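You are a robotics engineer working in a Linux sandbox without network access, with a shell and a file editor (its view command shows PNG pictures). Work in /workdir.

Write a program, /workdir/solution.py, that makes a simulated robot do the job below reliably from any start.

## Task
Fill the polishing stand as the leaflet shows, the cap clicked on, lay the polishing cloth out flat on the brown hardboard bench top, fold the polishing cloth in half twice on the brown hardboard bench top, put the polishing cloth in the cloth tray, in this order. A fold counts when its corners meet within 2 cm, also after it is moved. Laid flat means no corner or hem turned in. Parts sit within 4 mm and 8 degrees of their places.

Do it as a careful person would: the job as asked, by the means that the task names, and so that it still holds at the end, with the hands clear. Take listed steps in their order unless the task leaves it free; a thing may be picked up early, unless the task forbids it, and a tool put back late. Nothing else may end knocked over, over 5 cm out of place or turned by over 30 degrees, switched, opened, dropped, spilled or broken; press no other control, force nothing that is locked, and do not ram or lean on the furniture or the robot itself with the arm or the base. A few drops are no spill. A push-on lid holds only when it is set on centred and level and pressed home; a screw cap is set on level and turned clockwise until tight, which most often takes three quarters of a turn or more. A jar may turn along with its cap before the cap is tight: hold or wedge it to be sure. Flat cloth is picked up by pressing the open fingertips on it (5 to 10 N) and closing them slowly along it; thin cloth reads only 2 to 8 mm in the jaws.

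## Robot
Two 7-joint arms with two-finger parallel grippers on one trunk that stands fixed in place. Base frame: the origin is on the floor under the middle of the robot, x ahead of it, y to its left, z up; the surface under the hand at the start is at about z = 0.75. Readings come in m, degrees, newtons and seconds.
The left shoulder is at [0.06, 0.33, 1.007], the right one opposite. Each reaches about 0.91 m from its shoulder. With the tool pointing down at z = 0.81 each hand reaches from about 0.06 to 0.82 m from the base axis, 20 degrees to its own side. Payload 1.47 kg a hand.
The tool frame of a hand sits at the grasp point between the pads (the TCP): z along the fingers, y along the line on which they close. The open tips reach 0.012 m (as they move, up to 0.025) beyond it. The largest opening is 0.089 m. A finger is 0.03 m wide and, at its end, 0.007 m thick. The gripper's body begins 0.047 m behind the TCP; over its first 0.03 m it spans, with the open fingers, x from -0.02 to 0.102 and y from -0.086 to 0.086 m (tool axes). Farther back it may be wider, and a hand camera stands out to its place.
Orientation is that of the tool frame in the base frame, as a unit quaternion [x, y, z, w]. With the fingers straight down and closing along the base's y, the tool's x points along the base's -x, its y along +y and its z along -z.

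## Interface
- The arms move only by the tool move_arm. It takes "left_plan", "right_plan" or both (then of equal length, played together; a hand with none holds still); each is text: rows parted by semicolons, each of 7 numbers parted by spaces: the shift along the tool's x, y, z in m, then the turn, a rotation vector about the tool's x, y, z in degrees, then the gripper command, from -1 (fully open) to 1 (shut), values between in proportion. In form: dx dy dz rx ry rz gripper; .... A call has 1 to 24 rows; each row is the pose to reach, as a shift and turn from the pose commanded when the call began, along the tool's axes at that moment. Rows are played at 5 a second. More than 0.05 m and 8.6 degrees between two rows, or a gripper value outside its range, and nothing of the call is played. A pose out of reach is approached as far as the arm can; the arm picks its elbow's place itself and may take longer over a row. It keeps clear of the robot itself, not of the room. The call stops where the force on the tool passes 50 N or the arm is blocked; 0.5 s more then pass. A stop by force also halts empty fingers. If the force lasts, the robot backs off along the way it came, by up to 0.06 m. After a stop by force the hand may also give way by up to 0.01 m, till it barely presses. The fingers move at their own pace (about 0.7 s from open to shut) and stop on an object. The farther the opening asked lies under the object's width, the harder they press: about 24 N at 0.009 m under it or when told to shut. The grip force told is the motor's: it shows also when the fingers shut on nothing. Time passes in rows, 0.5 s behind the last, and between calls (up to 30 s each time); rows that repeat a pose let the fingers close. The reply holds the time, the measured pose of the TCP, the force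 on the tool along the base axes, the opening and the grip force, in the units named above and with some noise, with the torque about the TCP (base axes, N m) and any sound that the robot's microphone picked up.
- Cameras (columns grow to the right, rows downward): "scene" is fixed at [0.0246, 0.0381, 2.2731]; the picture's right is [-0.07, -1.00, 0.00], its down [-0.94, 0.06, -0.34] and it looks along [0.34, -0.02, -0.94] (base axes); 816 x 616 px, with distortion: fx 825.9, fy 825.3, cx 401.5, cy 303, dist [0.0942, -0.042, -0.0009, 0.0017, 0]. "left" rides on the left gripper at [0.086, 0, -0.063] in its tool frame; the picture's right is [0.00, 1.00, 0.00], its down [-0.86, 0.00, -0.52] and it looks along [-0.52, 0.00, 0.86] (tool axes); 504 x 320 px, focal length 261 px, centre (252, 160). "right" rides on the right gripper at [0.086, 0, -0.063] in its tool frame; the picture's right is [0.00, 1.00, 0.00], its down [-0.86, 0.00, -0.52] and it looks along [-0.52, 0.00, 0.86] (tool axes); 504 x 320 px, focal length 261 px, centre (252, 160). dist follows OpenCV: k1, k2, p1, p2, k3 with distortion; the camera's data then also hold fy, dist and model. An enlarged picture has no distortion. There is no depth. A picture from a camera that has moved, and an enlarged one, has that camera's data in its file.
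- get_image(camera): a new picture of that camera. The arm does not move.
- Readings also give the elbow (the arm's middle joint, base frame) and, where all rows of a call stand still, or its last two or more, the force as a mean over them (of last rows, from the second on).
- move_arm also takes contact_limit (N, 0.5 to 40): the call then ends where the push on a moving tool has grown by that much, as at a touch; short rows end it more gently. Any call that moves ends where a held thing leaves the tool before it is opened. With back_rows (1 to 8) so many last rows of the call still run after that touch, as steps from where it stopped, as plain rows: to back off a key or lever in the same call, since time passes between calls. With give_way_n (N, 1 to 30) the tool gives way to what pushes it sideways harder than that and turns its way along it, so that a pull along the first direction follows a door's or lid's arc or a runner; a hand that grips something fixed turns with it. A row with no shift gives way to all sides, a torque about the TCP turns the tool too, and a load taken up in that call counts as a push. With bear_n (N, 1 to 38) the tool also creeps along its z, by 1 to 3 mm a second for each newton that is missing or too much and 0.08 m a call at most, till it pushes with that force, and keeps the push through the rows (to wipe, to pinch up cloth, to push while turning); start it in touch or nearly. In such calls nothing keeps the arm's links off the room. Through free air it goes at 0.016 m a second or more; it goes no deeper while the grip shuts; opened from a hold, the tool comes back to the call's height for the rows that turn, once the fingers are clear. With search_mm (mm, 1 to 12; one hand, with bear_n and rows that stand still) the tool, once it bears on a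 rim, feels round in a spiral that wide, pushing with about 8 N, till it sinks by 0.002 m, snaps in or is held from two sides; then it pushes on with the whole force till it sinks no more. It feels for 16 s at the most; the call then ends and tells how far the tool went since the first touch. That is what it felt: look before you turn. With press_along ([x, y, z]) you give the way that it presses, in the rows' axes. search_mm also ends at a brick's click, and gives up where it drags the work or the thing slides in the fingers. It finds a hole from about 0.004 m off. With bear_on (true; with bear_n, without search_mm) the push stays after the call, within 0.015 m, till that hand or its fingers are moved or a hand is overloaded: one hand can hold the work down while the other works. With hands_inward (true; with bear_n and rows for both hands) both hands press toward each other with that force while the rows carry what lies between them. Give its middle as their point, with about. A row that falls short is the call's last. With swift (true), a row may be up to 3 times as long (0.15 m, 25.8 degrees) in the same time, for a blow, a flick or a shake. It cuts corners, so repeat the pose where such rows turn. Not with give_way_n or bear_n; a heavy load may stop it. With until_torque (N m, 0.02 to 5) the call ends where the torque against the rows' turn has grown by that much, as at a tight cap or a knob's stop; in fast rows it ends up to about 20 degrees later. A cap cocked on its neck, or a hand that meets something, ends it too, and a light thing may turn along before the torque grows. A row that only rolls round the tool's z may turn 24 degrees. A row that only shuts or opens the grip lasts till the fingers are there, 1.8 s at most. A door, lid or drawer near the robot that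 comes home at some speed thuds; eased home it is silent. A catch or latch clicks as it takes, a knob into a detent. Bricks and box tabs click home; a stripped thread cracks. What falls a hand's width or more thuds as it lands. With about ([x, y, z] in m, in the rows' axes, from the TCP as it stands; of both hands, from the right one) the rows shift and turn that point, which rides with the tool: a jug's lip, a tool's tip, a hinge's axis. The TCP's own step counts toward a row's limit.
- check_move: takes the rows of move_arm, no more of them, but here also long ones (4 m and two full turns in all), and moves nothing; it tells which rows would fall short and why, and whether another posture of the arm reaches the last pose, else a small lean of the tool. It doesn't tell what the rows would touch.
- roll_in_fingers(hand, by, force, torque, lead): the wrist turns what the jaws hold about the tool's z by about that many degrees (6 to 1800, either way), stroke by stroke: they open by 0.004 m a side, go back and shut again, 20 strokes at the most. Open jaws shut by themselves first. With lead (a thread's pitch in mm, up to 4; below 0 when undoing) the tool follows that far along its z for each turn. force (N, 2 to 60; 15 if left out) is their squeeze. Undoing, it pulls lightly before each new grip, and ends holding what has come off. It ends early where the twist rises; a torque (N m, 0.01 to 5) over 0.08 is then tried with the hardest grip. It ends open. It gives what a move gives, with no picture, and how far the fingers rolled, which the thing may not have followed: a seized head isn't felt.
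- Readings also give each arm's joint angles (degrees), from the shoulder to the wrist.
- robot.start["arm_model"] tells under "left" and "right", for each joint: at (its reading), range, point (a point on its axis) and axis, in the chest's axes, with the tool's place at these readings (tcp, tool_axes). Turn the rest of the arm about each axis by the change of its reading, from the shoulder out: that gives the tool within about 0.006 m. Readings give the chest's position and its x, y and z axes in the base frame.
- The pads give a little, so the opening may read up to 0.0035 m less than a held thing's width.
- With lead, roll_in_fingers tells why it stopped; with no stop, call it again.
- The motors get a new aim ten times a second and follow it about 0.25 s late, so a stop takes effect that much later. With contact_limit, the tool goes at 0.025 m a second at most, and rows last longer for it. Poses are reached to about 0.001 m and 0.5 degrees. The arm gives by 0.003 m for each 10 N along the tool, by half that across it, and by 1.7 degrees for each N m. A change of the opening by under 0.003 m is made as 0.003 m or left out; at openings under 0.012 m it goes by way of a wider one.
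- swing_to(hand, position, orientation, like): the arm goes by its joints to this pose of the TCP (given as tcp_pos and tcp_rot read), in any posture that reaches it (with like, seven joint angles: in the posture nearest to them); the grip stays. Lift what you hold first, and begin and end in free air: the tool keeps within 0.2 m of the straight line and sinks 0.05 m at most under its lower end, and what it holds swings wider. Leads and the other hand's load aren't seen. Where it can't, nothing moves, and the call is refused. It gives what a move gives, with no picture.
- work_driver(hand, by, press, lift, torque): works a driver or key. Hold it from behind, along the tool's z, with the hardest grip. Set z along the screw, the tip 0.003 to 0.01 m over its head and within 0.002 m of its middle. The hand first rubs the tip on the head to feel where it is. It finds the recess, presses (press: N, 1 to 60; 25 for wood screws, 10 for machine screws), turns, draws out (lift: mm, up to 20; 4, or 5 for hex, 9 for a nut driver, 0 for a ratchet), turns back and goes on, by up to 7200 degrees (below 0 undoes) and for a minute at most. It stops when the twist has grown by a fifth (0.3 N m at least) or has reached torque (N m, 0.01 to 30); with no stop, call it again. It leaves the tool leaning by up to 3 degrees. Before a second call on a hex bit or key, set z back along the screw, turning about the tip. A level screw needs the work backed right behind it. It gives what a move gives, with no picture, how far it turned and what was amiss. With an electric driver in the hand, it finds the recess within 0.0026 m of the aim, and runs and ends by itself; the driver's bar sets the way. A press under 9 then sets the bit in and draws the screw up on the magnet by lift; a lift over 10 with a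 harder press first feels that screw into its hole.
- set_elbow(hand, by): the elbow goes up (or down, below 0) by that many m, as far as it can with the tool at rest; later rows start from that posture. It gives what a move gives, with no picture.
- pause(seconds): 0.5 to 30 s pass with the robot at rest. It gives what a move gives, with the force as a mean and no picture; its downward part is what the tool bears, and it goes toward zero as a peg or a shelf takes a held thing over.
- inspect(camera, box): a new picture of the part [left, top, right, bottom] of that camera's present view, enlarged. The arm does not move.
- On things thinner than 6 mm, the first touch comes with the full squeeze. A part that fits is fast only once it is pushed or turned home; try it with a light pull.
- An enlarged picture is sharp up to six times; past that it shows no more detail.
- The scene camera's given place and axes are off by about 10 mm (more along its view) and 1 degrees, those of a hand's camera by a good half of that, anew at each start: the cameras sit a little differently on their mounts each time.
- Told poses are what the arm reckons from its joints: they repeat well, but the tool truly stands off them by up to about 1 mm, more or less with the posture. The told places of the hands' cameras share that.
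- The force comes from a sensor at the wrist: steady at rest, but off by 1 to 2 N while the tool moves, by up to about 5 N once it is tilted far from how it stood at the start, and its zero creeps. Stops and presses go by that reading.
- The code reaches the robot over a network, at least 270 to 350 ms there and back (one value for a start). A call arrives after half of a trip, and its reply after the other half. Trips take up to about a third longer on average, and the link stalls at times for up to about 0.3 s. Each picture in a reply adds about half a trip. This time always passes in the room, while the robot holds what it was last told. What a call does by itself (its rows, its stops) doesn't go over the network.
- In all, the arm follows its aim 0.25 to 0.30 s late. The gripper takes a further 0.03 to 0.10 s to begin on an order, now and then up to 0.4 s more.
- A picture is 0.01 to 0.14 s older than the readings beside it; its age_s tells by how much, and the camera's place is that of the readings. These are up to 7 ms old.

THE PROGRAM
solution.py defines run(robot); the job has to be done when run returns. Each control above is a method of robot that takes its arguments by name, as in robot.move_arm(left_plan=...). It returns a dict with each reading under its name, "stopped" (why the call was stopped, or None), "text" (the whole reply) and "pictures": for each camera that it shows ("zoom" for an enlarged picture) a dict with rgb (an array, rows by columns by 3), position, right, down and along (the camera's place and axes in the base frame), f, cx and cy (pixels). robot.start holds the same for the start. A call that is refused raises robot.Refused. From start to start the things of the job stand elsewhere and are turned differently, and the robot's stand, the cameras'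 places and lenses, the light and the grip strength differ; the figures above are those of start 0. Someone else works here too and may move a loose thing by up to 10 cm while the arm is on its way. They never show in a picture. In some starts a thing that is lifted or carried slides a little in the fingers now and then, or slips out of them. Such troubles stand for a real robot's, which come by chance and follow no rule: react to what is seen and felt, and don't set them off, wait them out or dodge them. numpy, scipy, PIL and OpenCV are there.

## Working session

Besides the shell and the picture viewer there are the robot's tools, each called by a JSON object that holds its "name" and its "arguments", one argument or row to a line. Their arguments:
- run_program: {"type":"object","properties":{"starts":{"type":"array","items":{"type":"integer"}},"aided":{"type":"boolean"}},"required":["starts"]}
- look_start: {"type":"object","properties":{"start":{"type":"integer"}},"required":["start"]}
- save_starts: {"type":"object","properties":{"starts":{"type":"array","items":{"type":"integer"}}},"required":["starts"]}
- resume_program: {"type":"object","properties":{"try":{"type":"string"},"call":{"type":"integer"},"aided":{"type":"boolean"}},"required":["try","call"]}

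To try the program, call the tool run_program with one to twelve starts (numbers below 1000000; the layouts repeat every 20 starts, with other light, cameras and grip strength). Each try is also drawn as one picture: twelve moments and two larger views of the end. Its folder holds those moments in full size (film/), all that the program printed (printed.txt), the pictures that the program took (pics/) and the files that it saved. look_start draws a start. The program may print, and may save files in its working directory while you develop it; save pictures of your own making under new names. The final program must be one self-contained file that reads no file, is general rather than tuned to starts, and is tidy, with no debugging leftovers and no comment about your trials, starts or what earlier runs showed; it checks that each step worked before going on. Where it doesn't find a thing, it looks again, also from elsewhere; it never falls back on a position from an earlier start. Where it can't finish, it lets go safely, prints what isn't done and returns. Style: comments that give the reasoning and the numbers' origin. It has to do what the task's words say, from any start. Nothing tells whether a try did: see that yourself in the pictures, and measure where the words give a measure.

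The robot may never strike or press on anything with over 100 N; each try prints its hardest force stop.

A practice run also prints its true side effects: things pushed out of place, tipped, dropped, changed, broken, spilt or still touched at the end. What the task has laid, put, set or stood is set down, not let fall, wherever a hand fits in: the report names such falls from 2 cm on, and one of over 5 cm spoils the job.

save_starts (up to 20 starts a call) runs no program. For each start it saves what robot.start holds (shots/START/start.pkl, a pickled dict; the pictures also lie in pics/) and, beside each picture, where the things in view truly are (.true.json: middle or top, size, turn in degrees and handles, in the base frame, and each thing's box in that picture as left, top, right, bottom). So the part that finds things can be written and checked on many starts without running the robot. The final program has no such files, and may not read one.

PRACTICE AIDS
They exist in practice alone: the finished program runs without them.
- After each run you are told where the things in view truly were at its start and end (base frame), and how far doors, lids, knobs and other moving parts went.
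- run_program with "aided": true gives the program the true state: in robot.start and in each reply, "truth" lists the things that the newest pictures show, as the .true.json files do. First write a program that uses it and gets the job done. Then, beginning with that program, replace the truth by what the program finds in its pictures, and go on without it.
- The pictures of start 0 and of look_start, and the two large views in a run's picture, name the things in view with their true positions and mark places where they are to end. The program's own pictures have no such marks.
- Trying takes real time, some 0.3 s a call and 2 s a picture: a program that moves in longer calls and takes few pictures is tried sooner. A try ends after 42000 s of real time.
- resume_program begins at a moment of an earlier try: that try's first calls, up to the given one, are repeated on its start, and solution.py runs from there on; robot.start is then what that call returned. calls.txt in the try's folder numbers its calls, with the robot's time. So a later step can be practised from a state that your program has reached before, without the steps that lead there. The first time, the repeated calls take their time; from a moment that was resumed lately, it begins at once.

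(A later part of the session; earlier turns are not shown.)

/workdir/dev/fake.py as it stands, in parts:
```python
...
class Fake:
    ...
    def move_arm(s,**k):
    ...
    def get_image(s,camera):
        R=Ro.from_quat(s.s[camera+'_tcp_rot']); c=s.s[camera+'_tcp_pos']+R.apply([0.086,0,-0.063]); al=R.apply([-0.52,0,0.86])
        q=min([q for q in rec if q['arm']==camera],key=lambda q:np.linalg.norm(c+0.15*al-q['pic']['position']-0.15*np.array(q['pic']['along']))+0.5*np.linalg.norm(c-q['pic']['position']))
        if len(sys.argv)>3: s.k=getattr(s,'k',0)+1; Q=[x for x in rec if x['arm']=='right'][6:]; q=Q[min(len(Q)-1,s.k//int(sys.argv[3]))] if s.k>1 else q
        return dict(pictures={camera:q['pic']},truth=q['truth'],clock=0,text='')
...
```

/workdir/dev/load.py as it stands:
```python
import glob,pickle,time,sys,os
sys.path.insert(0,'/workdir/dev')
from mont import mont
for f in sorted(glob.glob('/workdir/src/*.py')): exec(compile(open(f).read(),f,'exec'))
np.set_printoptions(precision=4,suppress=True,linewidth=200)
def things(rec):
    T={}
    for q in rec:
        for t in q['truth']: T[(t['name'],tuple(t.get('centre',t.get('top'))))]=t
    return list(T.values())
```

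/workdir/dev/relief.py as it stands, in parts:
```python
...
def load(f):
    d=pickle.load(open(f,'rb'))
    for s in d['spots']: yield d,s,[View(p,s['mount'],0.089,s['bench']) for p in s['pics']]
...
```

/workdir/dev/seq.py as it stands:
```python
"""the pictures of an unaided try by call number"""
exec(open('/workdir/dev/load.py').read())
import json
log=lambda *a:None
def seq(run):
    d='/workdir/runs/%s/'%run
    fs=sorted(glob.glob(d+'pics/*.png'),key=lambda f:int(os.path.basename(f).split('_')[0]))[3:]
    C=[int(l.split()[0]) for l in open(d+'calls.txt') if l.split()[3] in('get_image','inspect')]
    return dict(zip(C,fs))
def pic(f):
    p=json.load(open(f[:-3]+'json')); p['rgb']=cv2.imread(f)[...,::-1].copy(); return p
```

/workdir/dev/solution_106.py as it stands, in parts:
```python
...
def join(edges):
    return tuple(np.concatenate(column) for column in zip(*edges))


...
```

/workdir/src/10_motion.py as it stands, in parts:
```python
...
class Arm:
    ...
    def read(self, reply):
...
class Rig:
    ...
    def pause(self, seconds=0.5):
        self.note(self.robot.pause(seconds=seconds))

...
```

```bash
cd /workdir; grep -h -A9 "== cap" runs/105_start1{76,77,78,80}/log.txt | cut -c1-220; echo; grep -h "searched" runs/*/log.txt | grep -c snap;  grep -h "searched" runs/*/log.txt | grep snap | cut -c1-330 | sort | uniq -c | sort -rn | head -5; grep -h "cap snapped" runs/*/log.txt | sort | uniq -c | sort -rn | head -30; grep -n "CAP" src/30_shapes.py
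```

```text
== cap 9 411.1
  refit cap 0.83 [0.2726 0.6659 0.7504] [0.0837 0.6004 0.    ]
  gapes [ 0.      2.6128 56.8307]
  refit cap 0.85 [0.2731 0.6665 0.7504] [0.5244 0.5518 0.    ]
  down [0.4589 0.1073 0.1915]
  held 0.0239 [-0.3 -0.7 -0.4]
  hold 0.50 [0.2218 0.2415 0.    ] 8.167532814860912e-18
  bow (np.float64(1.08532677904037), -0.06)
  carried None 0.0237 [0.5672 0.4079 0.8922]
  hold 0.79 [-0.0152 -0.405   0.4051] 0.043863457055044436
--
== cap 9 398.7
  refit cap 0.95 [0.5617 0.5944 0.7504] [0.0387 0.2912 0.    ]
  gapes [ 0.      2.7215 47.2832]
  refit cap 0.85 [0.562  0.5947 0.7504] [0.3722 0.2451 0.    ]
  down [ 0.3586 -0.0751 -0.7158]
  held 0.0238 [-0.3 -0.1  0.2]
  hold 0.58 [ 0.9581 -0.1545 -0.    ] 1.7753942188914992e-17
  bow (np.float64(0.853611501570237), -0.09)
  carried None 0.0238 [0.7141 0.3106 0.8934]
  hold 0.84 [-0.0025 -0.2796  0.2967] 0.09334210722052046
--
== cap 9 421.8
  refit cap 0.83 [0.4097 0.2284 0.7504] [0.3071 0.0841 0.    ]
  gapes [ 0.      2.3902 31.7673]
  refit cap 0.00 [0.4094 0.2308 0.7504] [-0.2995  2.4022  0.    ]
SURVEY t=436
stand [0.6868 0.4464 0.7504] -0.26752543578253724 0.87191973614278
stand [0.6858 0.446  0.7504] -0.2413028260782489 0.8377418661969926
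  refit brown bar 0.70 [0.7179 0.5348 0.7581] [-0.8628 -2.3482 -2.6558]
  check 0 True 0.70 off 1.2
  refit white bar 0.81 [0.718  0.4945 0.7585] [-0.3512 -0.5114 -0.0262]
--
== cap 9 474.1
  refit cap 0.97 [0.4557 0.2674 0.7504] [0.297  0.0025 0.    ]
  gapes [0.     0.     1.4731]
  refit cap 0.92 [0.4565 0.2673 0.7504] [ 0.7885 -0.1969  0.    ]
  down [0.9001 0.1485 0.8517]
  held 0.0236 [0.  0.2 0.3]
  hold 0.67 [-0.1824 -0.2124  0.    ] 4.397231741530082e-18
  bow (np.float64(0.596643775595703), -0.06)
  carried None 0.0236 [0.7176 0.3589 0.8956]
  hold 0.98 [-0.0279 -0.3963  0.6892] 0.027800171993398803
--
== cap 9 437.3
  refit cap 0.91 [0.322  0.3298 0.7502] [-1.1081 -0.1564  0.    ]
  gapes [ 0.      2.1872 94.1146]
  refit cap 0.97 [0.3223 0.33   0.7502] [0.3255 0.2067 0.    ]
  down [ 0.4986 -0.4642  0.5781]
  held 0.0240 [ 0.  -0.1 -0.2]
  hold 0.71 [-0.3592 -0.1151 -0.    ] 3.1179610082065185e-18
  bow (np.float64(0.7829003181295953), 0)
  carried None 0.024 [0.6157 0.2546 0.8945]
  hold 0.84 [-0.0125  0.1772  0.6924] 0.07617651133787266

11
      1   searched stopped in row 3 (left hand): it sank and bears again, or is held from two sides; the commanded pose is now the measured one snap [ 6.4433 -0.1462 -6.9627] [-2.6 -0.8  4. ]
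      1   searched stopped in row 3 (left hand): it sank and bears again, or is held from two sides; the commanded pose is now the measured one snap [ 6.4411  0.7403 -5.7471] [-2.2  0.   2. ]
      1   searched stopped in row 3 (left hand): it sank and bears again, or is held from two sides; the commanded pose is now the measured one snap [ 6.2771  0.1788 -8.0661] [-1.3  0.2  3.5]
      1   searched stopped in row 3 (left hand): it sank and bears again, or is held from two sides; the commanded pose is now the measured one snap [ 5.4986  0.9593 -7.569 ] [-3.  -0.3  3.3]
      1   searched stopped in row 3 (left hand): it sank and bears again, or is held from two sides; the commanded pose is now the measured one snap [ 5.1731  1.6916 -8.0859] [-0.7  0.5  1.5]
      4   cap snapped True proud -1.9
      4   cap snapped True proud -1.3
      4   cap snapped True proud -0.6
      3   cap snapped True proud -1.4
      3   cap snapped True proud -1.1
      3   cap snapped True proud -0.4
      2   cap snapped True proud 0.2
      2   cap snapped True proud -1.5
      2   cap snapped True proud -1.2
      2   cap snapped True proud -1.0
      2   cap snapped True proud -0.9
      1   cap snapped True proud 2.3
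      1   cap snapped True proud 1.1
      1   cap snapped True proud 0.5
      1   cap snapped True proud 0.4
      1   cap snapped True proud 0.3
      1   cap snapped True proud -2.6
      1   cap snapped True proud -2.5
      1   cap snapped True proud -2.4
      1   cap snapped True proud -2.0
      1   cap snapped True proud -1.8
      1   cap snapped True proud -1.7
      1   cap snapped True proud -0.8
      1   cap snapped True proud -0.5
102:CAP = Shape("cap", "yellow", [lathe((0.012, 0.0), (0.012, 0.017))], [], 0)
```

```bash
cd /workdir; cat > /tmp/a.py <<'E'
exec(open('/workdir/dev/seq.py').read())
S=seq('106_start204')
ims=[cv2.imread(S[k]) for k in (171,174,180,182,184,186)]
cv2.imwrite('/workdir/v/cap204.png',np.vstack([np.hstack(ims[:3]),np.hstack(ims[3:])]))
E
python3 /tmp/a.py
```

```text
(no output)
```

View /workdir/v/cap204.png

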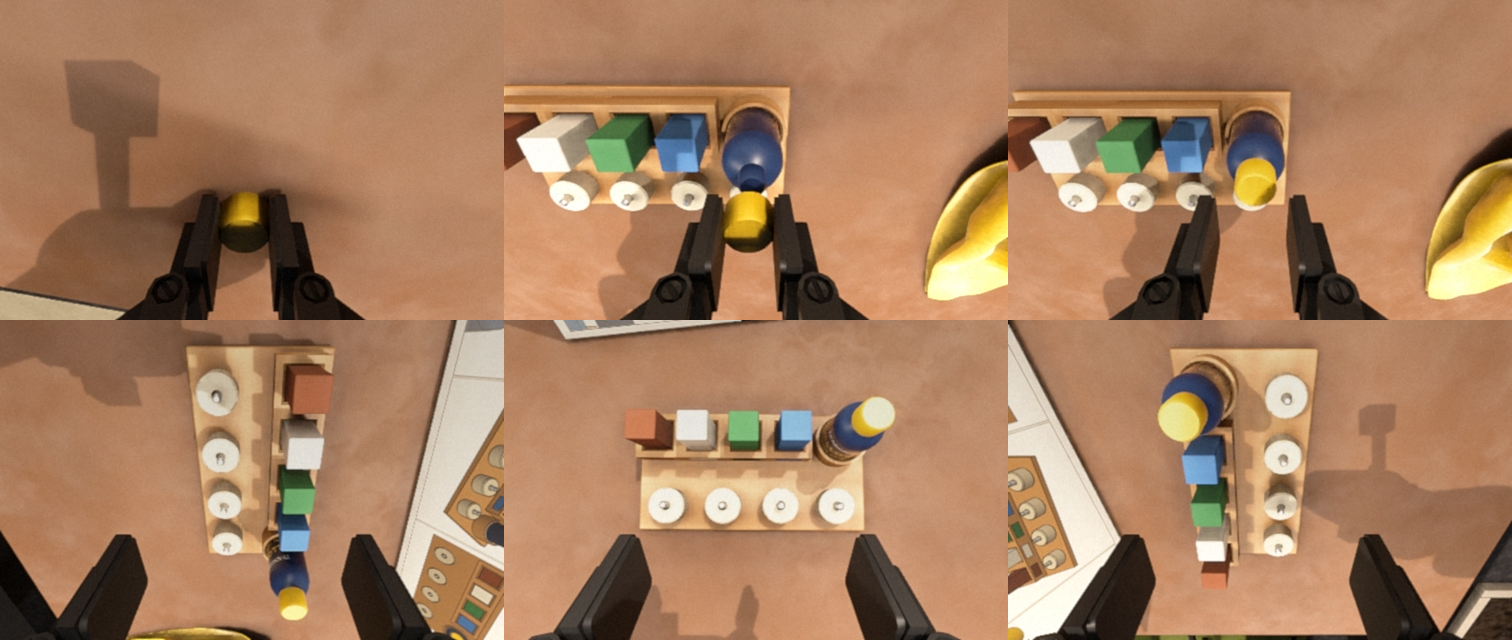

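```bash
cd /workdir; grep -h -A22 "== cap" runs/105_start1{76,77}/log.txt | cut -c1-250 | grep -v "refit\|gapes\|check"; grep -h "searched" runs/*/log.txt | grep snap | sed 's/.*one snap//'; grep -h -B3 -A2 "searched.*snap" runs/10[2345]*/log.txt | cut -c1-100 | head -60; grep -n "CAP_SEAT\|BOTTLE =" src/30_shapes.py
```

```text
== cap 9 411.1
  down [0.4589 0.1073 0.1915]
  held 0.0239 [-0.3 -0.7 -0.4]
  hold 0.50 [0.2218 0.2415 0.    ] 8.167532814860912e-18
  bow (np.float64(1.08532677904037), -0.06)
  carried None 0.0237 [0.5672 0.4079 0.8922]
  hold 0.79 [-0.0152 -0.405   0.4051] 0.043863457055044436
  base 0.77 [-0.7645  0.4072  0.    ] 29.434869469452515
  inserted over 0.0133 [-0.4 -0.2  0.1] True
   HEARD call 205 snap ['heard: snap']
  searched stopped in row 3 (left hand): it sank and bears again, or is held from two sides; the commanded pose is now the measured one snap [ 4.3384 -0.5748 -6.7472] [-0.7 -0.5  2.7]
stand [0.5375 0.4937 0.7504] -0.11602325861945806 0.8331556833816594
--
== cap 9 398.7
  down [ 0.3586 -0.0751 -0.7158]
  held 0.0238 [-0.3 -0.1  0.2]
  hold 0.58 [ 0.9581 -0.1545 -0.    ] 1.7753942188914992e-17
  bow (np.float64(0.853611501570237), -0.09)
  carried None 0.0238 [0.7141 0.3106 0.8934]
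  hold 0.84 [-0.0025 -0.2796  0.2967] 0.09334210722052046
  base 0.80 [-0.9325 -0.7845  0.    ] -60.03883760245727
  inserted over 0.0117 [-0.2 -0.1  0.8] True
   HEARD call 206 snap ['heard: snap']
  searched stopped in row 3 (left hand): it sank and bears again, or is held from two sides; the commanded pose is now the measured one snap [ 5.4986  0.9593 -7.569 ] [-3.  -0.3  3.3]
stand [0.6843 0.3953 0.7504] -0.3757509818162345 0.9102600800056848
 [ 6.4433 -0.1462 -6.9627] [-2.6 -0.8  4. ]
 [ 6.4411  0.7403 -5.7471] [-2.2  0.   2. ]
 [ 4.6046 -0.187  -7.8761] [-0.2 -0.3  2.8]
 [ 4.9913  0.3324 -9.0027] [-0.7 -0.8  2.1]
 [ 4.6964  0.6845 -6.9589] [-0.1  0.1 -0.1]
 [ 6.2771  0.1788 -8.0661] [-1.3  0.2  3.5]
 [ 4.5632  1.5309 -3.8024] [ 0.   0.  -0.4]
 [ 3.3877 -0.7435 -8.7481] [-3.1 -0.7  4.5]
 [ 4.3384 -0.5748 -6.7472] [-0.7 -0.5  2.7]
 [ 5.4986  0.9593 -7.569 ] [-3.  -0.3  3.3]
 [ 5.1731  1.6916 -8.0859] [-0.7  0.5  1.5]
  base 0.77 [-0.7169  0.4407  0.    ] 57.76406426007442
  inserted over 0.0124 [ 0.3 -0.1  0.7] True
   HEARD call 205 snap ['heard: snap']
  searched stopped in row 3 (left hand): it sank and bears again, or is held from two sides; the com
  refit cap 0.98 [0.5578 0.4142 0.834 ] [-0.1387  0.4889 -2.5819]
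stand [0.5343 0.5014 0.7501] -3.7192452983097097 0.8404343871907417
--
  base 0.77 [-1.4805 -0.0409  0.    ] -74.99680126467977
  inserted over 0.0101 [-0.2  0.   0.3] True
   HEARD call 204 snap ['heard: snap']
  searched stopped in row 3 (left hand): it sank and bears again, or is held from two sides; the com
  refit cap 0.95 [0.5646 0.3128 0.8352] [ 0.7076  0.2238 -2.4735]
stand [0.5345 0.3978 0.7503] -0.03868498414283876 0.8133689694176488
--
  base 0.77 [-0.7645  0.4072  0.    ] 29.434869469452515
  inserted over 0.0133 [-0.4 -0.2  0.1] True
   HEARD call 205 snap ['heard: snap']
  searched stopped in row 3 (left hand): it sank and bears again, or is held from two sides; the com
  refit cap 0.93 [0.5666 0.4081 0.8339] [ 0.1699  0.3319 -1.6909]
stand [0.5375 0.4937 0.7504] -0.11602325861945806 0.8331556833816594
--
  base 0.80 [-0.9325 -0.7845  0.    ] -60.03883760245727
  inserted over 0.0117 [-0.2 -0.1  0.8] True
   HEARD call 206 snap ['heard: snap']
  searched stopped in row 3 (left hand): it sank and bears again, or is held from two sides; the com
  refit cap 0.94 [0.7141 0.3095 0.8361] [ 1.0923  0.3553 -1.0839]
stand [0.6843 0.3953 0.7504] -0.3757509818162345 0.9102600800056848
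--
  base 0.74 [-1.3461 -0.6902  0.    ] -76.08803822309149
  inserted over 0.0123 [-0.3  0.4  0.6] True
   HEARD call 205 snap ['heard: snap']
  searched stopped in row 3 (left hand): it sank and bears again, or is held from two sides; the com
  refit cap 0.95 [0.568  0.3079 0.8358] [ 1.8877 -0.317  -1.2648]
stand [0.5387 0.3942 0.7508] -1.0209887201853454 0.8915879073352934
100:BOTTLE = Shape("bottle", "navy", [lathe((0.0195, 0.002), (0.0195, 0.063), (0.017, 0.070), (0.011, 0.077)),
```

```bash
cd /workdir; cat > /tmp/b.py <<'E'
import pickle,glob,re,os
for d in sorted(glob.glob('/workdir/runs/10[1-5]_*')):
    try:
        L=open(d+'/log.txt').read()
    except Exception: continue
    s=re.findall(r'searched.*snap (\[.*?\])',L); p=re.findall(r'cap snapped (\w+) proud (\S+)',L)
    if not s and not p: continue
    try: R=pickle.load(open(d+'/rec.pkl','rb'))
    except Exception as e: print(d,e); continue
    caps=[]
    def walk(o,depth=0):
        if depth>5: return
        if isinstance(o,dict):
            if 'cap' in str(o.get('name','')): caps.append(o); return
            for v in o.values(): walk(v,depth+1)
        elif isinstance(o,(list,tuple)):
            for v in o: walk(v,depth+1)
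    walk(R)
    print(os.path.basename(d),s,p,{k:v for k,v in caps[-1].items() if k not in('name','box','boxes')} if caps else None)
E
python3 /tmp/b.py | cut -c1-260 | tail -50
```

```text
104_start153 [] [('True', '1.1')] {'centre': [0.565, 0.311, 0.844], 'size': [0.024, 0.024, 0.017], 'yaw': 116.0, 'tilt': 0, 'foot_top_z': [0.836, 0.853]}
104_start154 [] [('True', '-1.9')] {'centre': [0.614, 0.26, 0.844], 'size': [0.024, 0.024, 0.017], 'yaw': -57.0, 'tilt': 0, 'foot_top_z': [0.836, 0.853]}
104_start155 [] [('True', '-0.4')] {'centre': [0.563, 0.258, 0.844], 'size': [0.024, 0.024, 0.017], 'yaw': -165.0, 'tilt': 0, 'foot_top_z': [0.836, 0.853]}
104_start156 ['[ 4.5632  1.5309 -3.8024]'] [] {'centre': [0.559, 0.413, 0.844], 'size': [0.024, 0.024, 0.017], 'yaw': 147.0, 'tilt': 0, 'foot_top_z': [0.836, 0.853]}
104_start157 [] [('True', '-1.3')] {'centre': [0.712, 0.313, 0.844], 'size': [0.024, 0.024, 0.017], 'yaw': -106.0, 'tilt': 0, 'foot_top_z': [0.836, 0.853]}
104_start158 [] [('True', '-1.9')] {'centre': [0.718, 0.355, 0.844], 'size': [0.024, 0.024, 0.017], 'yaw': 162.0, 'tilt': 0, 'foot_top_z': [0.836, 0.853]}
104_start159 ['[ 3.3877 -0.7435 -8.7481]'] [] {'centre': [0.565, 0.312, 0.844], 'size': [0.024, 0.024, 0.017], 'yaw': -75.0, 'tilt': 0, 'foot_top_z': [0.836, 0.853]}
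104_start161 [] [('True', '0.3')] {'centre': [0.614, 0.261, 0.844], 'size': [0.024, 0.024, 0.017], 'yaw': 174.0, 'tilt': 0, 'foot_top_z': [0.836, 0.853]}
104_start164 [] [('True', '-0.8')] {'centre': [0.666, 0.308, 0.844], 'size': [0.024, 0.024, 0.017], 'yaw': 123.0, 'tilt': 0, 'foot_top_z': [0.836, 0.853]}
104_start166 [] [('True', '-1.1')] {'centre': [0.665, 0.46, 0.844], 'size': [0.024, 0.024, 0.017], 'yaw': 124.0, 'tilt': 0, 'foot_top_z': [0.836, 0.853]}
104_start168 [] [('True', '-1.2')] {'centre': [0.666, 0.459, 0.844], 'size': [0.024, 0.024, 0.017], 'yaw': -84.0, 'tilt': 0, 'foot_top_z': [0.836, 0.853]}
104_start169 [] [('True', '-1.1')] {'centre': [0.615, 0.411, 0.844], 'size': [0.024, 0.024, 0.017], 'yaw': 9.0, 'tilt': 0, 'foot_top_z': [0.836, 0.853]}
105_start167 [] [('True', '-2.4')] {'centre': [0.566, 0.458, 0.844], 'size': [0.024, 0.024, 0.017], 'yaw': 119.0, 'tilt': 0, 'foot_top_z': [0.836, 0.853]}
105_start174 [] [('True', '-1.9')] {'centre': [0.612, 0.26, 0.844], 'size': [0.024, 0.024, 0.017], 'yaw': -63.0, 'tilt': 0, 'foot_top_z': [0.836, 0.853]}
105_start175 [] [('True', '-1.4')] {'centre': [0.568, 0.26, 0.844], 'size': [0.024, 0.024, 0.017], 'yaw': -177.0, 'tilt': 0, 'foot_top_z': [0.836, 0.853]}
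105_start176 ['[ 4.3384 -0.5748 -6.7472]'] [] {'centre': [0.565, 0.409, 0.844], 'size': [0.024, 0.024, 0.017], 'yaw': -144.0, 'tilt': 0, 'foot_top_z': [0.836, 0.853]}
105_start177 ['[ 5.4986  0.9593 -7.569 ]'] [] {'centre': [0.713, 0.31, 0.844], 'size': [0.024, 0.024, 0.017], 'yaw': -104.0, 'tilt': 0, 'foot_top_z': [0.836, 0.853]}
105_start178 [] [('True', '-1.3')] {'centre': [0.717, 0.359, 0.844], 'size': [0.024, 0.024, 0.017], 'yaw': 158.0, 'tilt': 0, 'foot_top_z': [0.836, 0.853]}
105_start179 ['[ 5.1731  1.6916 -8.0859]'] [] {'centre': [0.568, 0.308, 0.844], 'size': [0.024, 0.024, 0.017], 'yaw': -77.0, 'tilt': 0, 'foot_top_z': [0.836, 0.853]}
105_start180 [] [('True', '-1.7')] {'centre': [0.617, 0.257, 0.844], 'size': [0.024, 0.024, 0.017], 'yaw': -45.0, 'tilt': 0, 'foot_top_z': [0.836, 0.853]}
105_start181 [] [('True', '-1.2')] {'centre': [0.614, 0.26, 0.844], 'size': [0.024, 0.024, 0.017], 'yaw': -156.0, 'tilt': 0, 'foot_top_z': [0.836, 0.853]}
105_start186 [] [('True', '-0.4')] {'centre': [0.666, 0.46, 0.844], 'size': [0.024, 0.024, 0.017], 'yaw': 130.0, 'tilt': 0, 'foot_top_z': [0.836, 0.853]}
105_start188 [] [('True', '-1.1')] {'centre': [0.656, 0.449, 0.844], 'size': [0.024, 0.024, 0.017], 'yaw': -91.0, 'tilt': 0, 'foot_top_z': [0.836, 0.853]}
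105_start189 [] [('True', '-0.9')] {'centre': [0.615, 0.405, 0.844], 'size': [0.024, 0.024, 0.017], 'yaw': -1.0, 'tilt': 0, 'foot_top_z': [0.836, 0.853]}
```

```bash
cd /workdir; cmp solution.py dev/solution_106.py && cp -r src dev/src_bak_106; cat > solution.py <<'E'
import numpy as np
def show(tag, r):
    print(tag, r.get('clock'), 'heard', r.get('heard'), 'stopped', r.get('stopped'), r['left_tcp_pos'], r['left_wrist_force'], r['left_width'])
    for t in r.get('truth') or []:
        if any(k in t['name'] for k in ('cap', 'alloy')):
            print('   ', {k: v for k, v in t.items() if 'box' not in k})
def run(robot):
    r = robot.start
    print(r['text'][:900]); show('start', r)
    show('img', robot.get_image(camera='left'))
    show('open', robot.move_arm(left_plan=';'.join(['0 0 0 0 0 0 0.2'] * 4)))
    show('up', robot.move_arm(left_plan='0 0 -0.015 0 0 0 0.2;0 0 -0.03 0 0 0 0.2;0 0 -0.04 0 0 0 0.2'))
    show('img', robot.get_image(camera='left'))
    robot.pause(seconds=3)
    show('img', robot.get_image(camera='left'))
    show('shut', robot.move_arm(left_plan=';'.join(['0 0 0 0 0 0 1'] * 4)))
    show('touch', robot.move_arm(left_plan=';'.join('0 0 %.3f 0 0 0 1' % (0.002 * k) for k in range(1, 20)), contact_limit=3))
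    for f, n in ((5, 6), (15, 6), (36, 6), (38, 15), (5, 6)):
        show('bear %d' % f, robot.move_arm(left_plan=';'.join(['0 0 0 0 0 0 1'] * n), bear_n=f))
    show('up', robot.move_arm(left_plan='0 0 -0.015 0 0 0 1;0 0 -0.03 0 0 0 1;0 0 -0.04 0 0 0 1'))
    show('img', robot.get_image(camera='left'))
E
cat src/10_motion.py | sed -n 280,458p
```

```text
            J = np.vstack([np.cross(axes, place - points).T, 0.3 * axes.T])[:, free]
            step = np.degrees(np.linalg.solve(J.T @ J + 1e-4 * np.eye(6), J.T @ error))
            q[free] += step / max(1.0, np.abs(step).max() / 20)
        return None


class Rig:
    """The robot, with moves given as poses in the base frame."""

    def __init__(self, robot):
        self.robot = robot
        start = robot.start
        chest = np.array(start["chest position"], float)
        self.left = Arm("left", start["arm_model"]["left"], chest)
        self.right = Arm("right", start["arm_model"]["right"], chest)
        self.arms = (self.left, self.right)
        self.snapped = False               # whether something has been heard to snap home
        self.note(start)

    def note(self, reply):
        self.reply = reply
        self.snapped |= "snap" in str(reply.get("heard"))
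        for arm in self.arms:
            arm.read(reply)
        return reply

    def other(self, arm):
        return self.right if arm is self.left else self.left

    def play(self, plans, **options):
        """Play {arm: [(place, axes, opening), ...]} row by row.

        Returns why it stopped, if it did, and the number of rows behind it.
        """
        count = len(next(iter(plans.values())))
        for first in range(0, count, MAX_ROWS):
            texts, done = {}, min(first + MAX_ROWS, count)
            for arm, rows in plans.items():
                texts[arm.name + "_plan"] = "; ".join(
                    " ".join("%.5f" % x for x in (*arm.R.T @ (p - arm.p), *rotvec(arm.R.T @ R), 1 - 2 * opening / OPEN))
                    for p, R, opening in rows[first:done])
            try:
                stop = self.note(self.robot.move_arm(**texts, **options))["stopped"]
            except self.robot.Refused:
                return SHORT, first
            # A hand that bears on something finds its own height.
            astray = max(np.linalg.norm((rows[done - 1][0] - arm.p)[:2 if "bear_n" in options else 3])
                         for arm, rows in plans.items())
            if not stop and astray > 0.012:
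                log("   SHORT %.3f" % astray, [l for l in self.reply["text"].split("\n") if "row" in l])  #D
                stop = SHORT
            row = re.search(r"row (\d+)", self.reply["text"]) if stop else None
            done = min(first + int(row.group(1)), done) if row else done
            for arm, rows in plans.items():
                arm.grip = rows[done - 1][2]
            if stop:
                return stop, done
        return None, count

    def rows(self, paths, step):
        """Cut {arm: [(place, axes, opening), ...]} into rows, the arms in step; None keeps what went before."""
        last = {arm: (arm.p, arm.R, arm.grip) for arm in paths}
        plans = {arm: [] for arm in paths}
        for k in range(max(len(path) for path in paths.values())):
            goal, rows = {}, 1
            for arm, path in paths.items():
                point = path[k] if k < len(path) else (None, None, None)
                goal[arm] = [old if new is None else new for old, new in zip(last[arm], point)]
                rows = max(rows, math.ceil(np.linalg.norm(goal[arm][0] - last[arm][0]) / min(step, ROW_STEP) - 1e-6),
                           math.ceil(np.linalg.norm(rotvec(last[arm][1].T @ goal[arm][1])) / (ROW_TURN - 1)))
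            for arm in paths:
                (p0, R0, w0), (p1, R1, w1) = last[arm], goal[arm]
                swing = Rotation.from_matrix(R0.T @ R1).as_rotvec()
                for s in np.arange(1, rows + 1) / rows:
                    plans[arm].append((p0 + s * (p1 - p0), R0 @ Rotation.from_rotvec(s * swing).as_matrix(),
                                       w0 + s * (w1 - w0)))
                last[arm] = goal[arm]
        return plans

    def follow(self, paths, step=0.04, onward=False, **options):
        """Move along paths; returns why that ended early, if it did.

        `step` is the length of a row, so five times it is the speed. An arm that
        has fallen behind is sent on from where it is. Cloth that settles in the
        fingers stops the robot as if it had lost its load; `onward` goes on after that too.
        """
        for _ in range(5):
            plans = self.rows(paths, step)
            stop, done = self.play(plans, **options)
            if not (stop == SHORT or onward and "left the tool" in (stop or "")):
                break
            paths = {arm: rows[min(done, len(rows) - 1):] for arm, rows in plans.items()}
        return stop

    def stay(self, arms, rows, **options):
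        return self.follow({arm: [(None, None, None)] * rows for arm in arms}, **options)

    def go(self, arm, p=None, R=None, width=None, step=0.04, **options):
        return self.follow({arm: [(p, R, width)]}, step, **options)

    def travel(self, goals, height=0.0, step=0.04):
        """Rise to `height` if lower, cross over and come down to {arm: (place, axes, opening)}.

        Returns what went amiss, if anything.
        """
        count = max(len(arm.route(p, R)) for arm, (p, R, _) in goals.items())
        paths = {}
        for arm, (p, R, width) in goals.items():
            top = max(height, min(arm.p[2], p[2]))
            paths[arm] = [(arm.drawn_in(at(place, max(place[2], top)), axes), axes, width if k else None)
                          for k, (place, axes) in enumerate([(arm.p, arm.R)] + arm.route(p, R, least=count))]
            paths[arm].append((p, None, None))
        stop = self.follow(paths, step)
        for arm, (p, R, _) in goals.items():
            # Rows can wind the first joint up to its end at 175 degrees; only a swing undoes that.
            if stop == SHORT and abs(arm.joints[0]) > 170:
                log("   wound up", arm.name, arm.joints)  #D
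                self.go(arm, arm.drawn_in(at(arm.p, max(arm.p[2], SWING_HEIGHT)), arm.R))
                if self.swing(arm, arm.drawn_in(at(p, max(p[2], SWING_HEIGHT)), R), R):
                    stop = None
        # Where an arm lags or has been loaded, a second, short move takes up the rest.
        if not stop and any(np.linalg.norm(arm.p - goal[0]) > 0.002 for arm, goal in goals.items()):
            stop = self.follow({arm: [goal] for arm, goal in goals.items()}, step)
        return stop

    def set_grip(self, arm, width, rows=1, **options):
        widths = np.linspace(arm.grip, width, rows + 1)[1:]
        return self.follow({arm: [(None, None, w) for w in widths]}, **options)

    def swing(self, arm, p, R):
        """Go by the joints into the plain elbow-up posture; False if the robot refuses."""
        like = arm.posture(p, R)
        if like is None:
            return False
        try:
            self.note(self.robot.swing_to(hand=arm.name, position=[float(x) for x in p],
                                          orientation=[float(x) for x in Rotation.from_matrix(R).as_quat()],
                                          like=[float(x) for x in like]))
        except self.robot.Refused:
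            return False
        return True

    def unwind(self, arm):
        """Rows let the elbow wander; once it is far round, swing back to the plain posture up high."""
        if abs(arm.joints[2]) > 75 or abs(arm.joints[4]) > 120:
            xy = arm.shoulder + [0.36, 0.0]
            self.travel({arm: (at(xy, 1.08), arm.R, None)}, 1.08)
            self.swing(arm, at(xy, 1.09), tool(0))

    def park(self, arm):
        """Hold a hand high up before its shoulder, out of the other's way."""
        p = at(arm.shoulder * [1, 1.35] + [0.32, 0.0], 1.08)
        if self.travel({arm: (p, tool(0), OPEN)}, p[2], ROW_STEP):
            self.swing(arm, p, tool(0))

    def views_from(self, arm, poses, height):
        views = []
        for p, R in poses:
            self.travel({arm: (p, R, OPEN)}, height, ROW_STEP)
            views.append(self.look(arm))
        return views

    def pause(self, seconds=0.5):
        self.note(self.robot.pause(seconds=seconds))

    def look(self, arm):
        picture = self.robot.get_image(camera=arm.name)["pictures"][arm.name]
        view = View(picture, arm.mount, arm.width, arm.bench)
        if arm.bench is None:
            arm.bench = view.bench
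        return view

    def zoom(self, arm, point):
        """A view of a place, enlarged five times."""
        local = (point - arm.p - arm.R @ CAMERA_PLACE) @ arm.R @ CAMERA_AXES
        half = PICTURE // 10
        middle = np.clip(FOCAL * local[:2] / local[2] + PICTURE / 2, half, PICTURE - half).astype(int)
        reply = self.robot.inspect(camera=arm.name, box=[int(x) for x in (*middle - half, *middle + half)])
        return View(reply["pictures"]["zoom"], arm.mount, arm.width, arm.bench)
```

{"name": "resume_program", "arguments": {
  "try": "106_start204",
  "call": 177,
  "aided": true
}}

```text
start 204: the program crashed; ended at 361 s after 1 calls; force stops 0; side effects: polish bottle is still touched; polish cap is still touched; picture: runs/107_start204/film.png
truly, at the start (base frame, m): compound bar middle [0.535, 0.431, 0.78], turned 11.0 degrees; compound bar middle [0.511, 0.178, 0.78], turned 107.0 degrees; compound bar middle [0.482, 0.462, 0.78], turned 161.0 degrees; compound bar middle [0.547, 0.593, 0.78], turned 132.0 degrees; felt wheel middle [0.382, 0.402, 0.76], turned -179.0 degrees; felt wheel middle [0.622, 0.232, 0.76], turned 112.0 degrees; felt wheel middle [0.452, 0.255, 0.76], turned -80.0 degrees; felt wheel middle [0.378, 0.173, 0.76], turned 38.0 degrees; alloy polish middle [0.353, 0.624, 0.795], turned -27.0 degrees; polish cap middle [0.43, 0.508, 0.758], turned 141.0 degrees; polishing cloth middle [0.555, 0.031, 0.765], its own corners [[0.668, 0.053, 0.751], [0.664, -0.047, 0.751], [0.544, -0.092, 0.756], [0.413, 0.08, 0.751]], 38% lying open; brown hardboard bench top top [0.7, 0.06, 0.75], turned -90.0 degrees; polish tray top [0.619, -0.285, 0.754], turned -111.0 degrees; polishing stand middle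 [0.635, 0.395, 0.769], turned -90.0 degrees; cloth tray middle [0.619, -0.285, 0.765], turned -111.0 degrees
truly, at the end (base frame, m): compound bar middle [0.667, 0.488, 0.788], turned 0.0 degrees; compound bar middle [0.666, 0.446, 0.788], turned -90.0 degrees; compound bar middle [0.665, 0.404, 0.788], turned -90.0 degrees; compound bar middle [0.666, 0.361, 0.788], turned 180.0 degrees; felt wheel middle [0.599, 0.37, 0.768], turned -140.0 degrees; felt wheel middle [0.599, 0.317, 0.768], turned 166.0 degrees; felt wheel middle [0.599, 0.479, 0.768], turned -55.0 degrees; felt wheel middle [0.599, 0.425, 0.768], turned 41.0 degrees; alloy polish middle [0.664, 0.312, 0.803], turned -132.0 degrees; polish cap middle [0.664, 0.312, 0.845], turned 122.0 degrees; polishing cloth middle [0.555, 0.031, 0.765], its own corners [[0.668, 0.053, 0.751], [0.664, -0.047, 0.751], [0.544, -0.092, 0.756], [0.413, 0.08, 0.751]], 38% lying open; brown hardboard bench top top [0.7, 0.06, 0.75], turned -90.0 degrees; polish tray top [0.619, -0.285, 0.754], turned -111.0 degrees; polishing stand middle [0.634, 0.398, 0.769], turned -90.0 degrees; leaflet middle [0.897, 0.402, 0.883], turned -83.0 degrees; cloth tray middle [0.619, -0.285, 0.765], turned -111.0 degrees
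clock: 360.2
left_tcp_pos: [0.6653, 0.3122, 0.8581]
left_tcp_rot: [1.0, -0.002, 0.005, 0.002]
left_wrist_force: [-0.9, 0.0, 2.4]
left_mean force: [-1.76, -0.18, 11.04]
left_wrist_torque: [0.01, 0.0, 0.0]
left_width: 0.0239
left_grasp_force: 27.5
left_joint angles: [5.9, 31.8, -5.3, 91.8, 3.6, 55.9, -0.7]
left_elbow: [0.2581, 0.3138, 1.228]
right_tcp_pos: [0.3499, -0.3501, 1.1001]
right_tcp_rot: [1.0, 0.002, 0.002, -0.002]
right_wrist_force: [-0.4, 0.0, 0.2]
right_mean force: [-0.44, 0.03, 0.06]
right_wrist_torque: [-0.01, -0.06, 0.01]
right_width: 0.0887
right_grasp_force: 0.0
right_joint angles: [-4.5, -36.0, 0.2, 127.0, 0.3, 88.9, -4.4]
right_elbow: [-0.0701, -0.32, 1.2749]
left joints allow a turn about the tool's z of: [200.0, -200.0]
the left tool went since the first touch: [0.003, -0.0008, -0.0198]
chest position: [0.0, 0.0002, 1.0071]
chest axes: [[1.0, 0.0, 0.0], [0.0, 1.0, 0.0]
start 360.2 heard snap stopped stopped in row 3 (left hand): it sank and bears again, or is held from two sides; the commanded pose is now the measured one [0.6653, 0.3122, 0.8581] [-0.9, 0.0, 2.4] 0.0239
    {'name': 'alloy polish', 'centre': [0.664, 0.312, 0.804], 'size': [0.039, 0.039, 0.091], 'yaw': -132.0, 'tilt': 0, 'foot_top_z': [0.758, 0.849]}
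    {'name': 'polish cap', 'centre': [0.665, 0.312, 0.845], 'size': [0.024, 0.024, 0.017], 'yaw': 122.0, 'tilt': 0, 'foot_top_z': [0.836, 0.853]}
Traceback (most recent call last):
  File "solution.py", line 10, in run
    show('img', robot.get_image(camera='left'))
    ~~~~^^^^^^^^^^^^^^^^^^^^^^^^^^^^^^^^^^^^^^^
  File "solution.py", line 3, in show
    print(tag, r.get('clock'), 'heard', r.get('heard'), 'stopped', r.get('stopped'), r['left_tcp_pos'], r['left_wrist_force'], r['left_width'])
                                                                                     ~^^^^^^^^^^^^^^^^
KeyError: 'left_tcp_pos'
```

```bash
cd /workdir; sed -i "s/r\['left_tcp_pos'\], r\['left_wrist_force'\], r\['left_width'\]/r.get('left_tcp_pos'), r.get('left_wrist_force'), r.get('left_width')/; s/print(r\['text'\]\[:900\]); //" solution.py; python3 -c "import solution"
```

```text
(no output)
```

{"name": "resume_program", "arguments": {
  "try": "106_start204",
  "call": 177,
  "aided": true
}}

```text
start 204: the program ran to its end; ended at 388 s after 15 calls; force stops 0; side effects: none; picture: runs/108_start204/film.png
truly, at the start (base frame, m): compound bar middle [0.535, 0.431, 0.78], turned 11.0 degrees; compound bar middle [0.511, 0.178, 0.78], turned 107.0 degrees; compound bar middle [0.482, 0.462, 0.78], turned 161.0 degrees; compound bar middle [0.547, 0.593, 0.78], turned 132.0 degrees; felt wheel middle [0.382, 0.402, 0.76], turned -179.0 degrees; felt wheel middle [0.622, 0.232, 0.76], turned 112.0 degrees; felt wheel middle [0.452, 0.255, 0.76], turned -80.0 degrees; felt wheel middle [0.378, 0.173, 0.76], turned 38.0 degrees; alloy polish middle [0.353, 0.624, 0.795], turned -27.0 degrees; polish cap middle [0.43, 0.508, 0.758], turned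 141.0 degrees; polishing cloth middle [0.555, 0.031, 0.765], its own corners [[0.668, 0.053, 0.751], [0.664, -0.047, 0.751], [0.544, -0.092, 0.756], [0.413, 0.08, 0.751]], 38% lying open; brown hardboard bench top top [0.7, 0.06, 0.75], turned -90.0 degrees; polish tray top [0.619, -0.285, 0.754], turned -111.0 degrees; polishing stand middle [0.635, 0.395, 0.769], turned -90.0 degrees; cloth tray middle [0.619, -0.285, 0.765], turned -111.0 degrees
truly, at the end (base frame, m): compound bar middle [0.667, 0.488, 0.788], turned 0.0 degrees; compound bar middle [0.667, 0.446, 0.788], turned -90.0 degrees; compound bar middle [0.666, 0.404, 0.788], turned -90.0 degrees; compound bar middle [0.667, 0.361, 0.788], turned -180.0 degrees; felt wheel middle [0.601, 0.37, 0.768], turned -139.0 degrees; felt wheel middle [0.601, 0.316, 0.768], turned 167.0 degrees; felt wheel middle [0.6, 0.479, 0.768], turned -55.0 degrees; felt wheel middle [0.6, 0.425, 0.768], turned 41.0 degrees; alloy polish middle [0.666, 0.311, 0.803], turned -132.0 degrees; polish cap middle [0.666, 0.311, 0.844], turned 122.0 degrees; polishing cloth middle [0.555, 0.031, 0.765], its own corners [[0.668, 0.053, 0.751], [0.664, -0.047, 0.751], [0.544, -0.092, 0.756], [0.413, 0.08, 0.751]], 38% lying open; brown hardboard bench top top [0.7, 0.06, 0.75], turned -90.0 degrees; polish tray top [0.619, -0.285, 0.754], turned -111.0 degrees; polishing stand middle [0.635, 0.397, 0.769], turned -90.0 degrees; leaflet middle [0.897, 0.402, 0.883], turned -83.0 degrees; cloth tray middle [0.619, -0.285, 0.765], turned -111.0 degrees
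'centre': [0.664, 0.312, 0.803], 'size': [0.039, 0.039, 0.091], 'yaw': -132.0, 'tilt': 0, 'foot_top_z': [0.758, 0.849]}
    {'name': 'polish cap', 'centre': [0.664, 0.312, 0.846], 'size': [0.024, 0.024, 0.017], 'yaw': 122.0, 'tilt': 1, 'foot_top_z': [0.837, 0.854]}
bear 15 378.3 heard None stopped None [0.6668, 0.3127, 0.8781] [-3.8, 0.6, 15.0] 0.0
    {'name': 'alloy polish', 'centre': [0.665, 0.312, 0.804], 'size': [0.039, 0.039, 0.091], 'yaw': -132.0, 'tilt': 1, 'foot_top_z': [0.758, 0.849]}
    {'name': 'polish cap', 'centre': [0.666, 0.312, 0.845], 'size': [0.024, 0.024, 0.017], 'yaw': 122.0, 'tilt': 1, 'foot_top_z': [0.837, 0.854]}
bear 36 380.4 heard snap stopped None [0.6678, 0.3125, 0.8771] [-12.5, 0.9, 36.1] 0.0
    {'name': 'alloy polish', 'centre': [0.666, 0.311, 0.804], 'size': [0.039, 0.039, 0.091], 'yaw': -132.0, 'tilt': 2, 'foot_top_z': [0.757, 0.85]}
    {'name': 'polish cap', 'centre': [0.667, 0.311, 0.844], 'size': [0.024, 0.024, 0.017], 'yaw': 122.0, 'tilt': 0, 'foot_top_z': [0.836, 0.853]}
bear 38 384.3 heard None stopped None [0.6686, 0.3121, 0.8772] [-12.8, 1.1, 37.6] 0.0
    {'name': 'alloy polish', 'centre': [0.667, 0.311, 0.804], 'size': [0.039, 0.039, 0.091], 'yaw': -132.0, 'tilt': 2, 'foot_top_z': [0.757, 0.85]}
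    {'name': 'polish cap', 'centre': [0.668, 0.311, 0.844], 'size': [0.024, 0.024, 0.017], 'yaw': 122.0, 'tilt': 0, 'foot_top_z': [0.836, 0.853]}
bear 5 386.4 heard None stopped None [0.6659, 0.3129, 0.8776] [0.2, 0.0, 4.6] 0.0
    {'name': 'alloy polish', 'centre': [0.665, 0.311, 0.804], 'size': [0.039, 0.039, 0.091], 'yaw': -132.0, 'tilt': 1, 'foot_top_z': [0.758, 0.849]}
    {'name': 'polish cap', 'centre': [0.665, 0.312, 0.845], 'size': [0.024, 0.024, 0.017], 'yaw': 122.0, 'tilt': 1, 'foot_top_z': [0.836, 0.853]}
up 387.8 heard None stopped None [0.6642, 0.3128, 0.9137] [-0.2, 0.0, 0.0] 0.0
    {'name': 'alloy polish', 'centre': [0.666, 0.311, 0.803], 'size': [0.039, 0.039, 0.091], 'yaw': -132.0, 'tilt': 0, 'foot_top_z': [0.758, 0.849]}
    {'name': 'polish cap', 'centre': [0.666, 0.311, 0.844], 'size': [0.024, 0.024, 0.017], 'yaw': 122.0, 'tilt': 0, 'foot_top_z': [0.836, 0.853]}
img None heard None stopped None None None None
    {'name': 'alloy polish', 'centre': [0.666, 0.311, 0.803], 'size': [0.039, 0.039, 0.091], 'yaw': -132.0, 'tilt': 0, 'foot_top_z': [0.758, 0.849]}
    {'name': 'polish cap', 'centre': [0.666, 0.311, 0.844], 'size': [0.024, 0.024, 0.017], 'yaw': 122.0, 'tilt': 0, 'foot_top_z': [0.836, 0.853]}
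```

```bash
cd /workdir; cp dev/solution_106.py solution.py; cut -c1-200 runs/108_start204/printed.txt | head -30; grep -h "HEARD" runs/10[2-5]*/log.txt | sed 's/.*call [0-9]* //' | sort | uniq -c
```

```text
start 360.2 heard snap stopped stopped in row 3 (left hand): it sank and bears again, or is held from two sides; the commanded pose is now the measured one [0.6653, 0.3122, 0.8581] [-0.9, 0.0, 2.4] 0.
    {'name': 'alloy polish', 'centre': [0.664, 0.312, 0.804], 'size': [0.039, 0.039, 0.091], 'yaw': -132.0, 'tilt': 0, 'foot_top_z': [0.758, 0.849]}
    {'name': 'polish cap', 'centre': [0.665, 0.312, 0.845], 'size': [0.024, 0.024, 0.017], 'yaw': 122.0, 'tilt': 0, 'foot_top_z': [0.836, 0.853]}
img None heard None stopped None None None None
    {'name': 'alloy polish', 'centre': [0.664, 0.312, 0.803], 'size': [0.039, 0.039, 0.091], 'yaw': -132.0, 'tilt': 0, 'foot_top_z': [0.758, 0.849]}
    {'name': 'polish cap', 'centre': [0.664, 0.312, 0.845], 'size': [0.024, 0.024, 0.017], 'yaw': 122.0, 'tilt': 0, 'foot_top_z': [0.836, 0.853]}
open 362.7 heard None stopped None [0.6649, 0.3121, 0.8574] [-0.2, 0.3, 0.2] 0.0355
    {'name': 'alloy polish', 'centre': [0.664, 0.312, 0.803], 'size': [0.039, 0.039, 0.091], 'yaw': -132.0, 'tilt': 0, 'foot_top_z': [0.758, 0.849]}
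    {'name': 'polish cap', 'centre': [0.664, 0.312, 0.846], 'size': [0.024, 0.024, 0.017], 'yaw': 122.0, 'tilt': 0, 'foot_top_z': [0.837, 0.854]}
up 364.2 heard None stopped None [0.6644, 0.3129, 0.8977] [-0.6, 0.1, 0.3] 0.0359
    {'name': 'alloy polish', 'centre': [0.664, 0.312, 0.803], 'size': [0.039, 0.039, 0.091], 'yaw': -132.0, 'tilt': 0, 'foot_top_z': [0.758, 0.849]}
    {'name': 'polish cap', 'centre': [0.664, 0.312, 0.846], 'size': [0.024, 0.024, 0.017], 'yaw': 122.0, 'tilt': 0, 'foot_top_z': [0.837, 0.854]}
img None heard None stopped None None None None
    {'name': 'alloy polish', 'centre': [0.664, 0.312, 0.803], 'size': [0.039, 0.039, 0.091], 'yaw': -132.0, 'tilt': 0, 'foot_top_z': [0.758, 0.849]}
    {'name': 'polish cap', 'centre': [0.664, 0.312, 0.846], 'size': [0.024, 0.024, 0.017], 'yaw': 122.0, 'tilt': 0, 'foot_top_z': [0.837, 0.854]}
img None heard None stopped None None None None
    {'name': 'alloy polish', 'centre': [0.664, 0.312, 0.803], 'size': [0.039, 0.039, 0.091], 'yaw': -132.0, 'tilt': 0, 'foot_top_z': [0.758, 0.849]}
    {'name': 'polish cap', 'centre': [0.664, 0.312, 0.846], 'size': [0.024, 0.024, 0.017], 'yaw': 122.0, 'tilt': 0, 'foot_top_z': [0.837, 0.854]}
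shut 371.0 heard None stopped None [0.6645, 0.3128, 0.8974] [-0.3, 0.1, 0.4] 0.0
    {'name': 'alloy polish', 'centre': [0.664, 0.312, 0.803], 'size': [0.039, 0.039, 0.091], 'yaw': -132.0, 'tilt': 0, 'foot_top_z': [0.758, 0.849]}
    {'name': 'polish cap', 'centre': [0.664, 0.312, 0.846], 'size': [0.024, 0.024, 0.017], 'yaw': 122.0, 'tilt': 0, 'foot_top_z': [0.837, 0.854]}
touch 374.2 heard None stopped stopped in row 12 (left hand): the force on the tool changed by as much as was asked; the commanded pose now lies on the row's line, as far along as the tool got [0.6654
    {'name': 'alloy polish', 'centre': [0.664, 0.312, 0.803], 'size': [0.039, 0.039, 0.091], 'yaw': -132.0, 'tilt': 0, 'foot_top_z': [0.758, 0.849]}
    {'name': 'polish cap', 'centre': [0.664, 0.312, 0.846], 'size': [0.024, 0.024, 0.017], 'yaw': 122.0, 'tilt': 1, 'foot_top_z': [0.837, 0.854]}
bear 5 376.3 heard None stopped None [0.6654, 0.3129, 0.8784] [-0.1, 0.1, 4.3] 0.0
    {'name': 'alloy polish', 'centre': [0.664, 0.312, 0.803], 'size': [0.039, 0.039, 0.091], 'yaw': -132.0, 'tilt': 0, 'foot_top_z': [0.758, 0.849]}
    {'name': 'polish cap', 'centre': [0.664, 0.312, 0.846], 'size': [0.024, 0.024, 0.017], 'yaw': 122.0, 'tilt': 1, 'foot_top_z': [0.837, 0.854]}
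bear 15 378.3 heard None stopped None [0.6668, 0.3127, 0.8781] [-3.8, 0.6, 15.0] 0.0
    {'name': 'alloy polish', 'centre': [0.665, 0.312, 0.804], 'size': [0.039, 0.039, 0.091], 'yaw': -132.0, 'tilt': 1, 'foot_top_z': [0.758, 0.849]}
    {'name': 'polish cap', 'centre': [0.666, 0.312, 0.845], 'size': [0.024, 0.024, 0.017], 'yaw': 122.0, 'tilt': 1, 'foot_top_z': [0.837, 0.854]}
     24 snap ['heard: snap']
     10 thud ['heard: thud']
```

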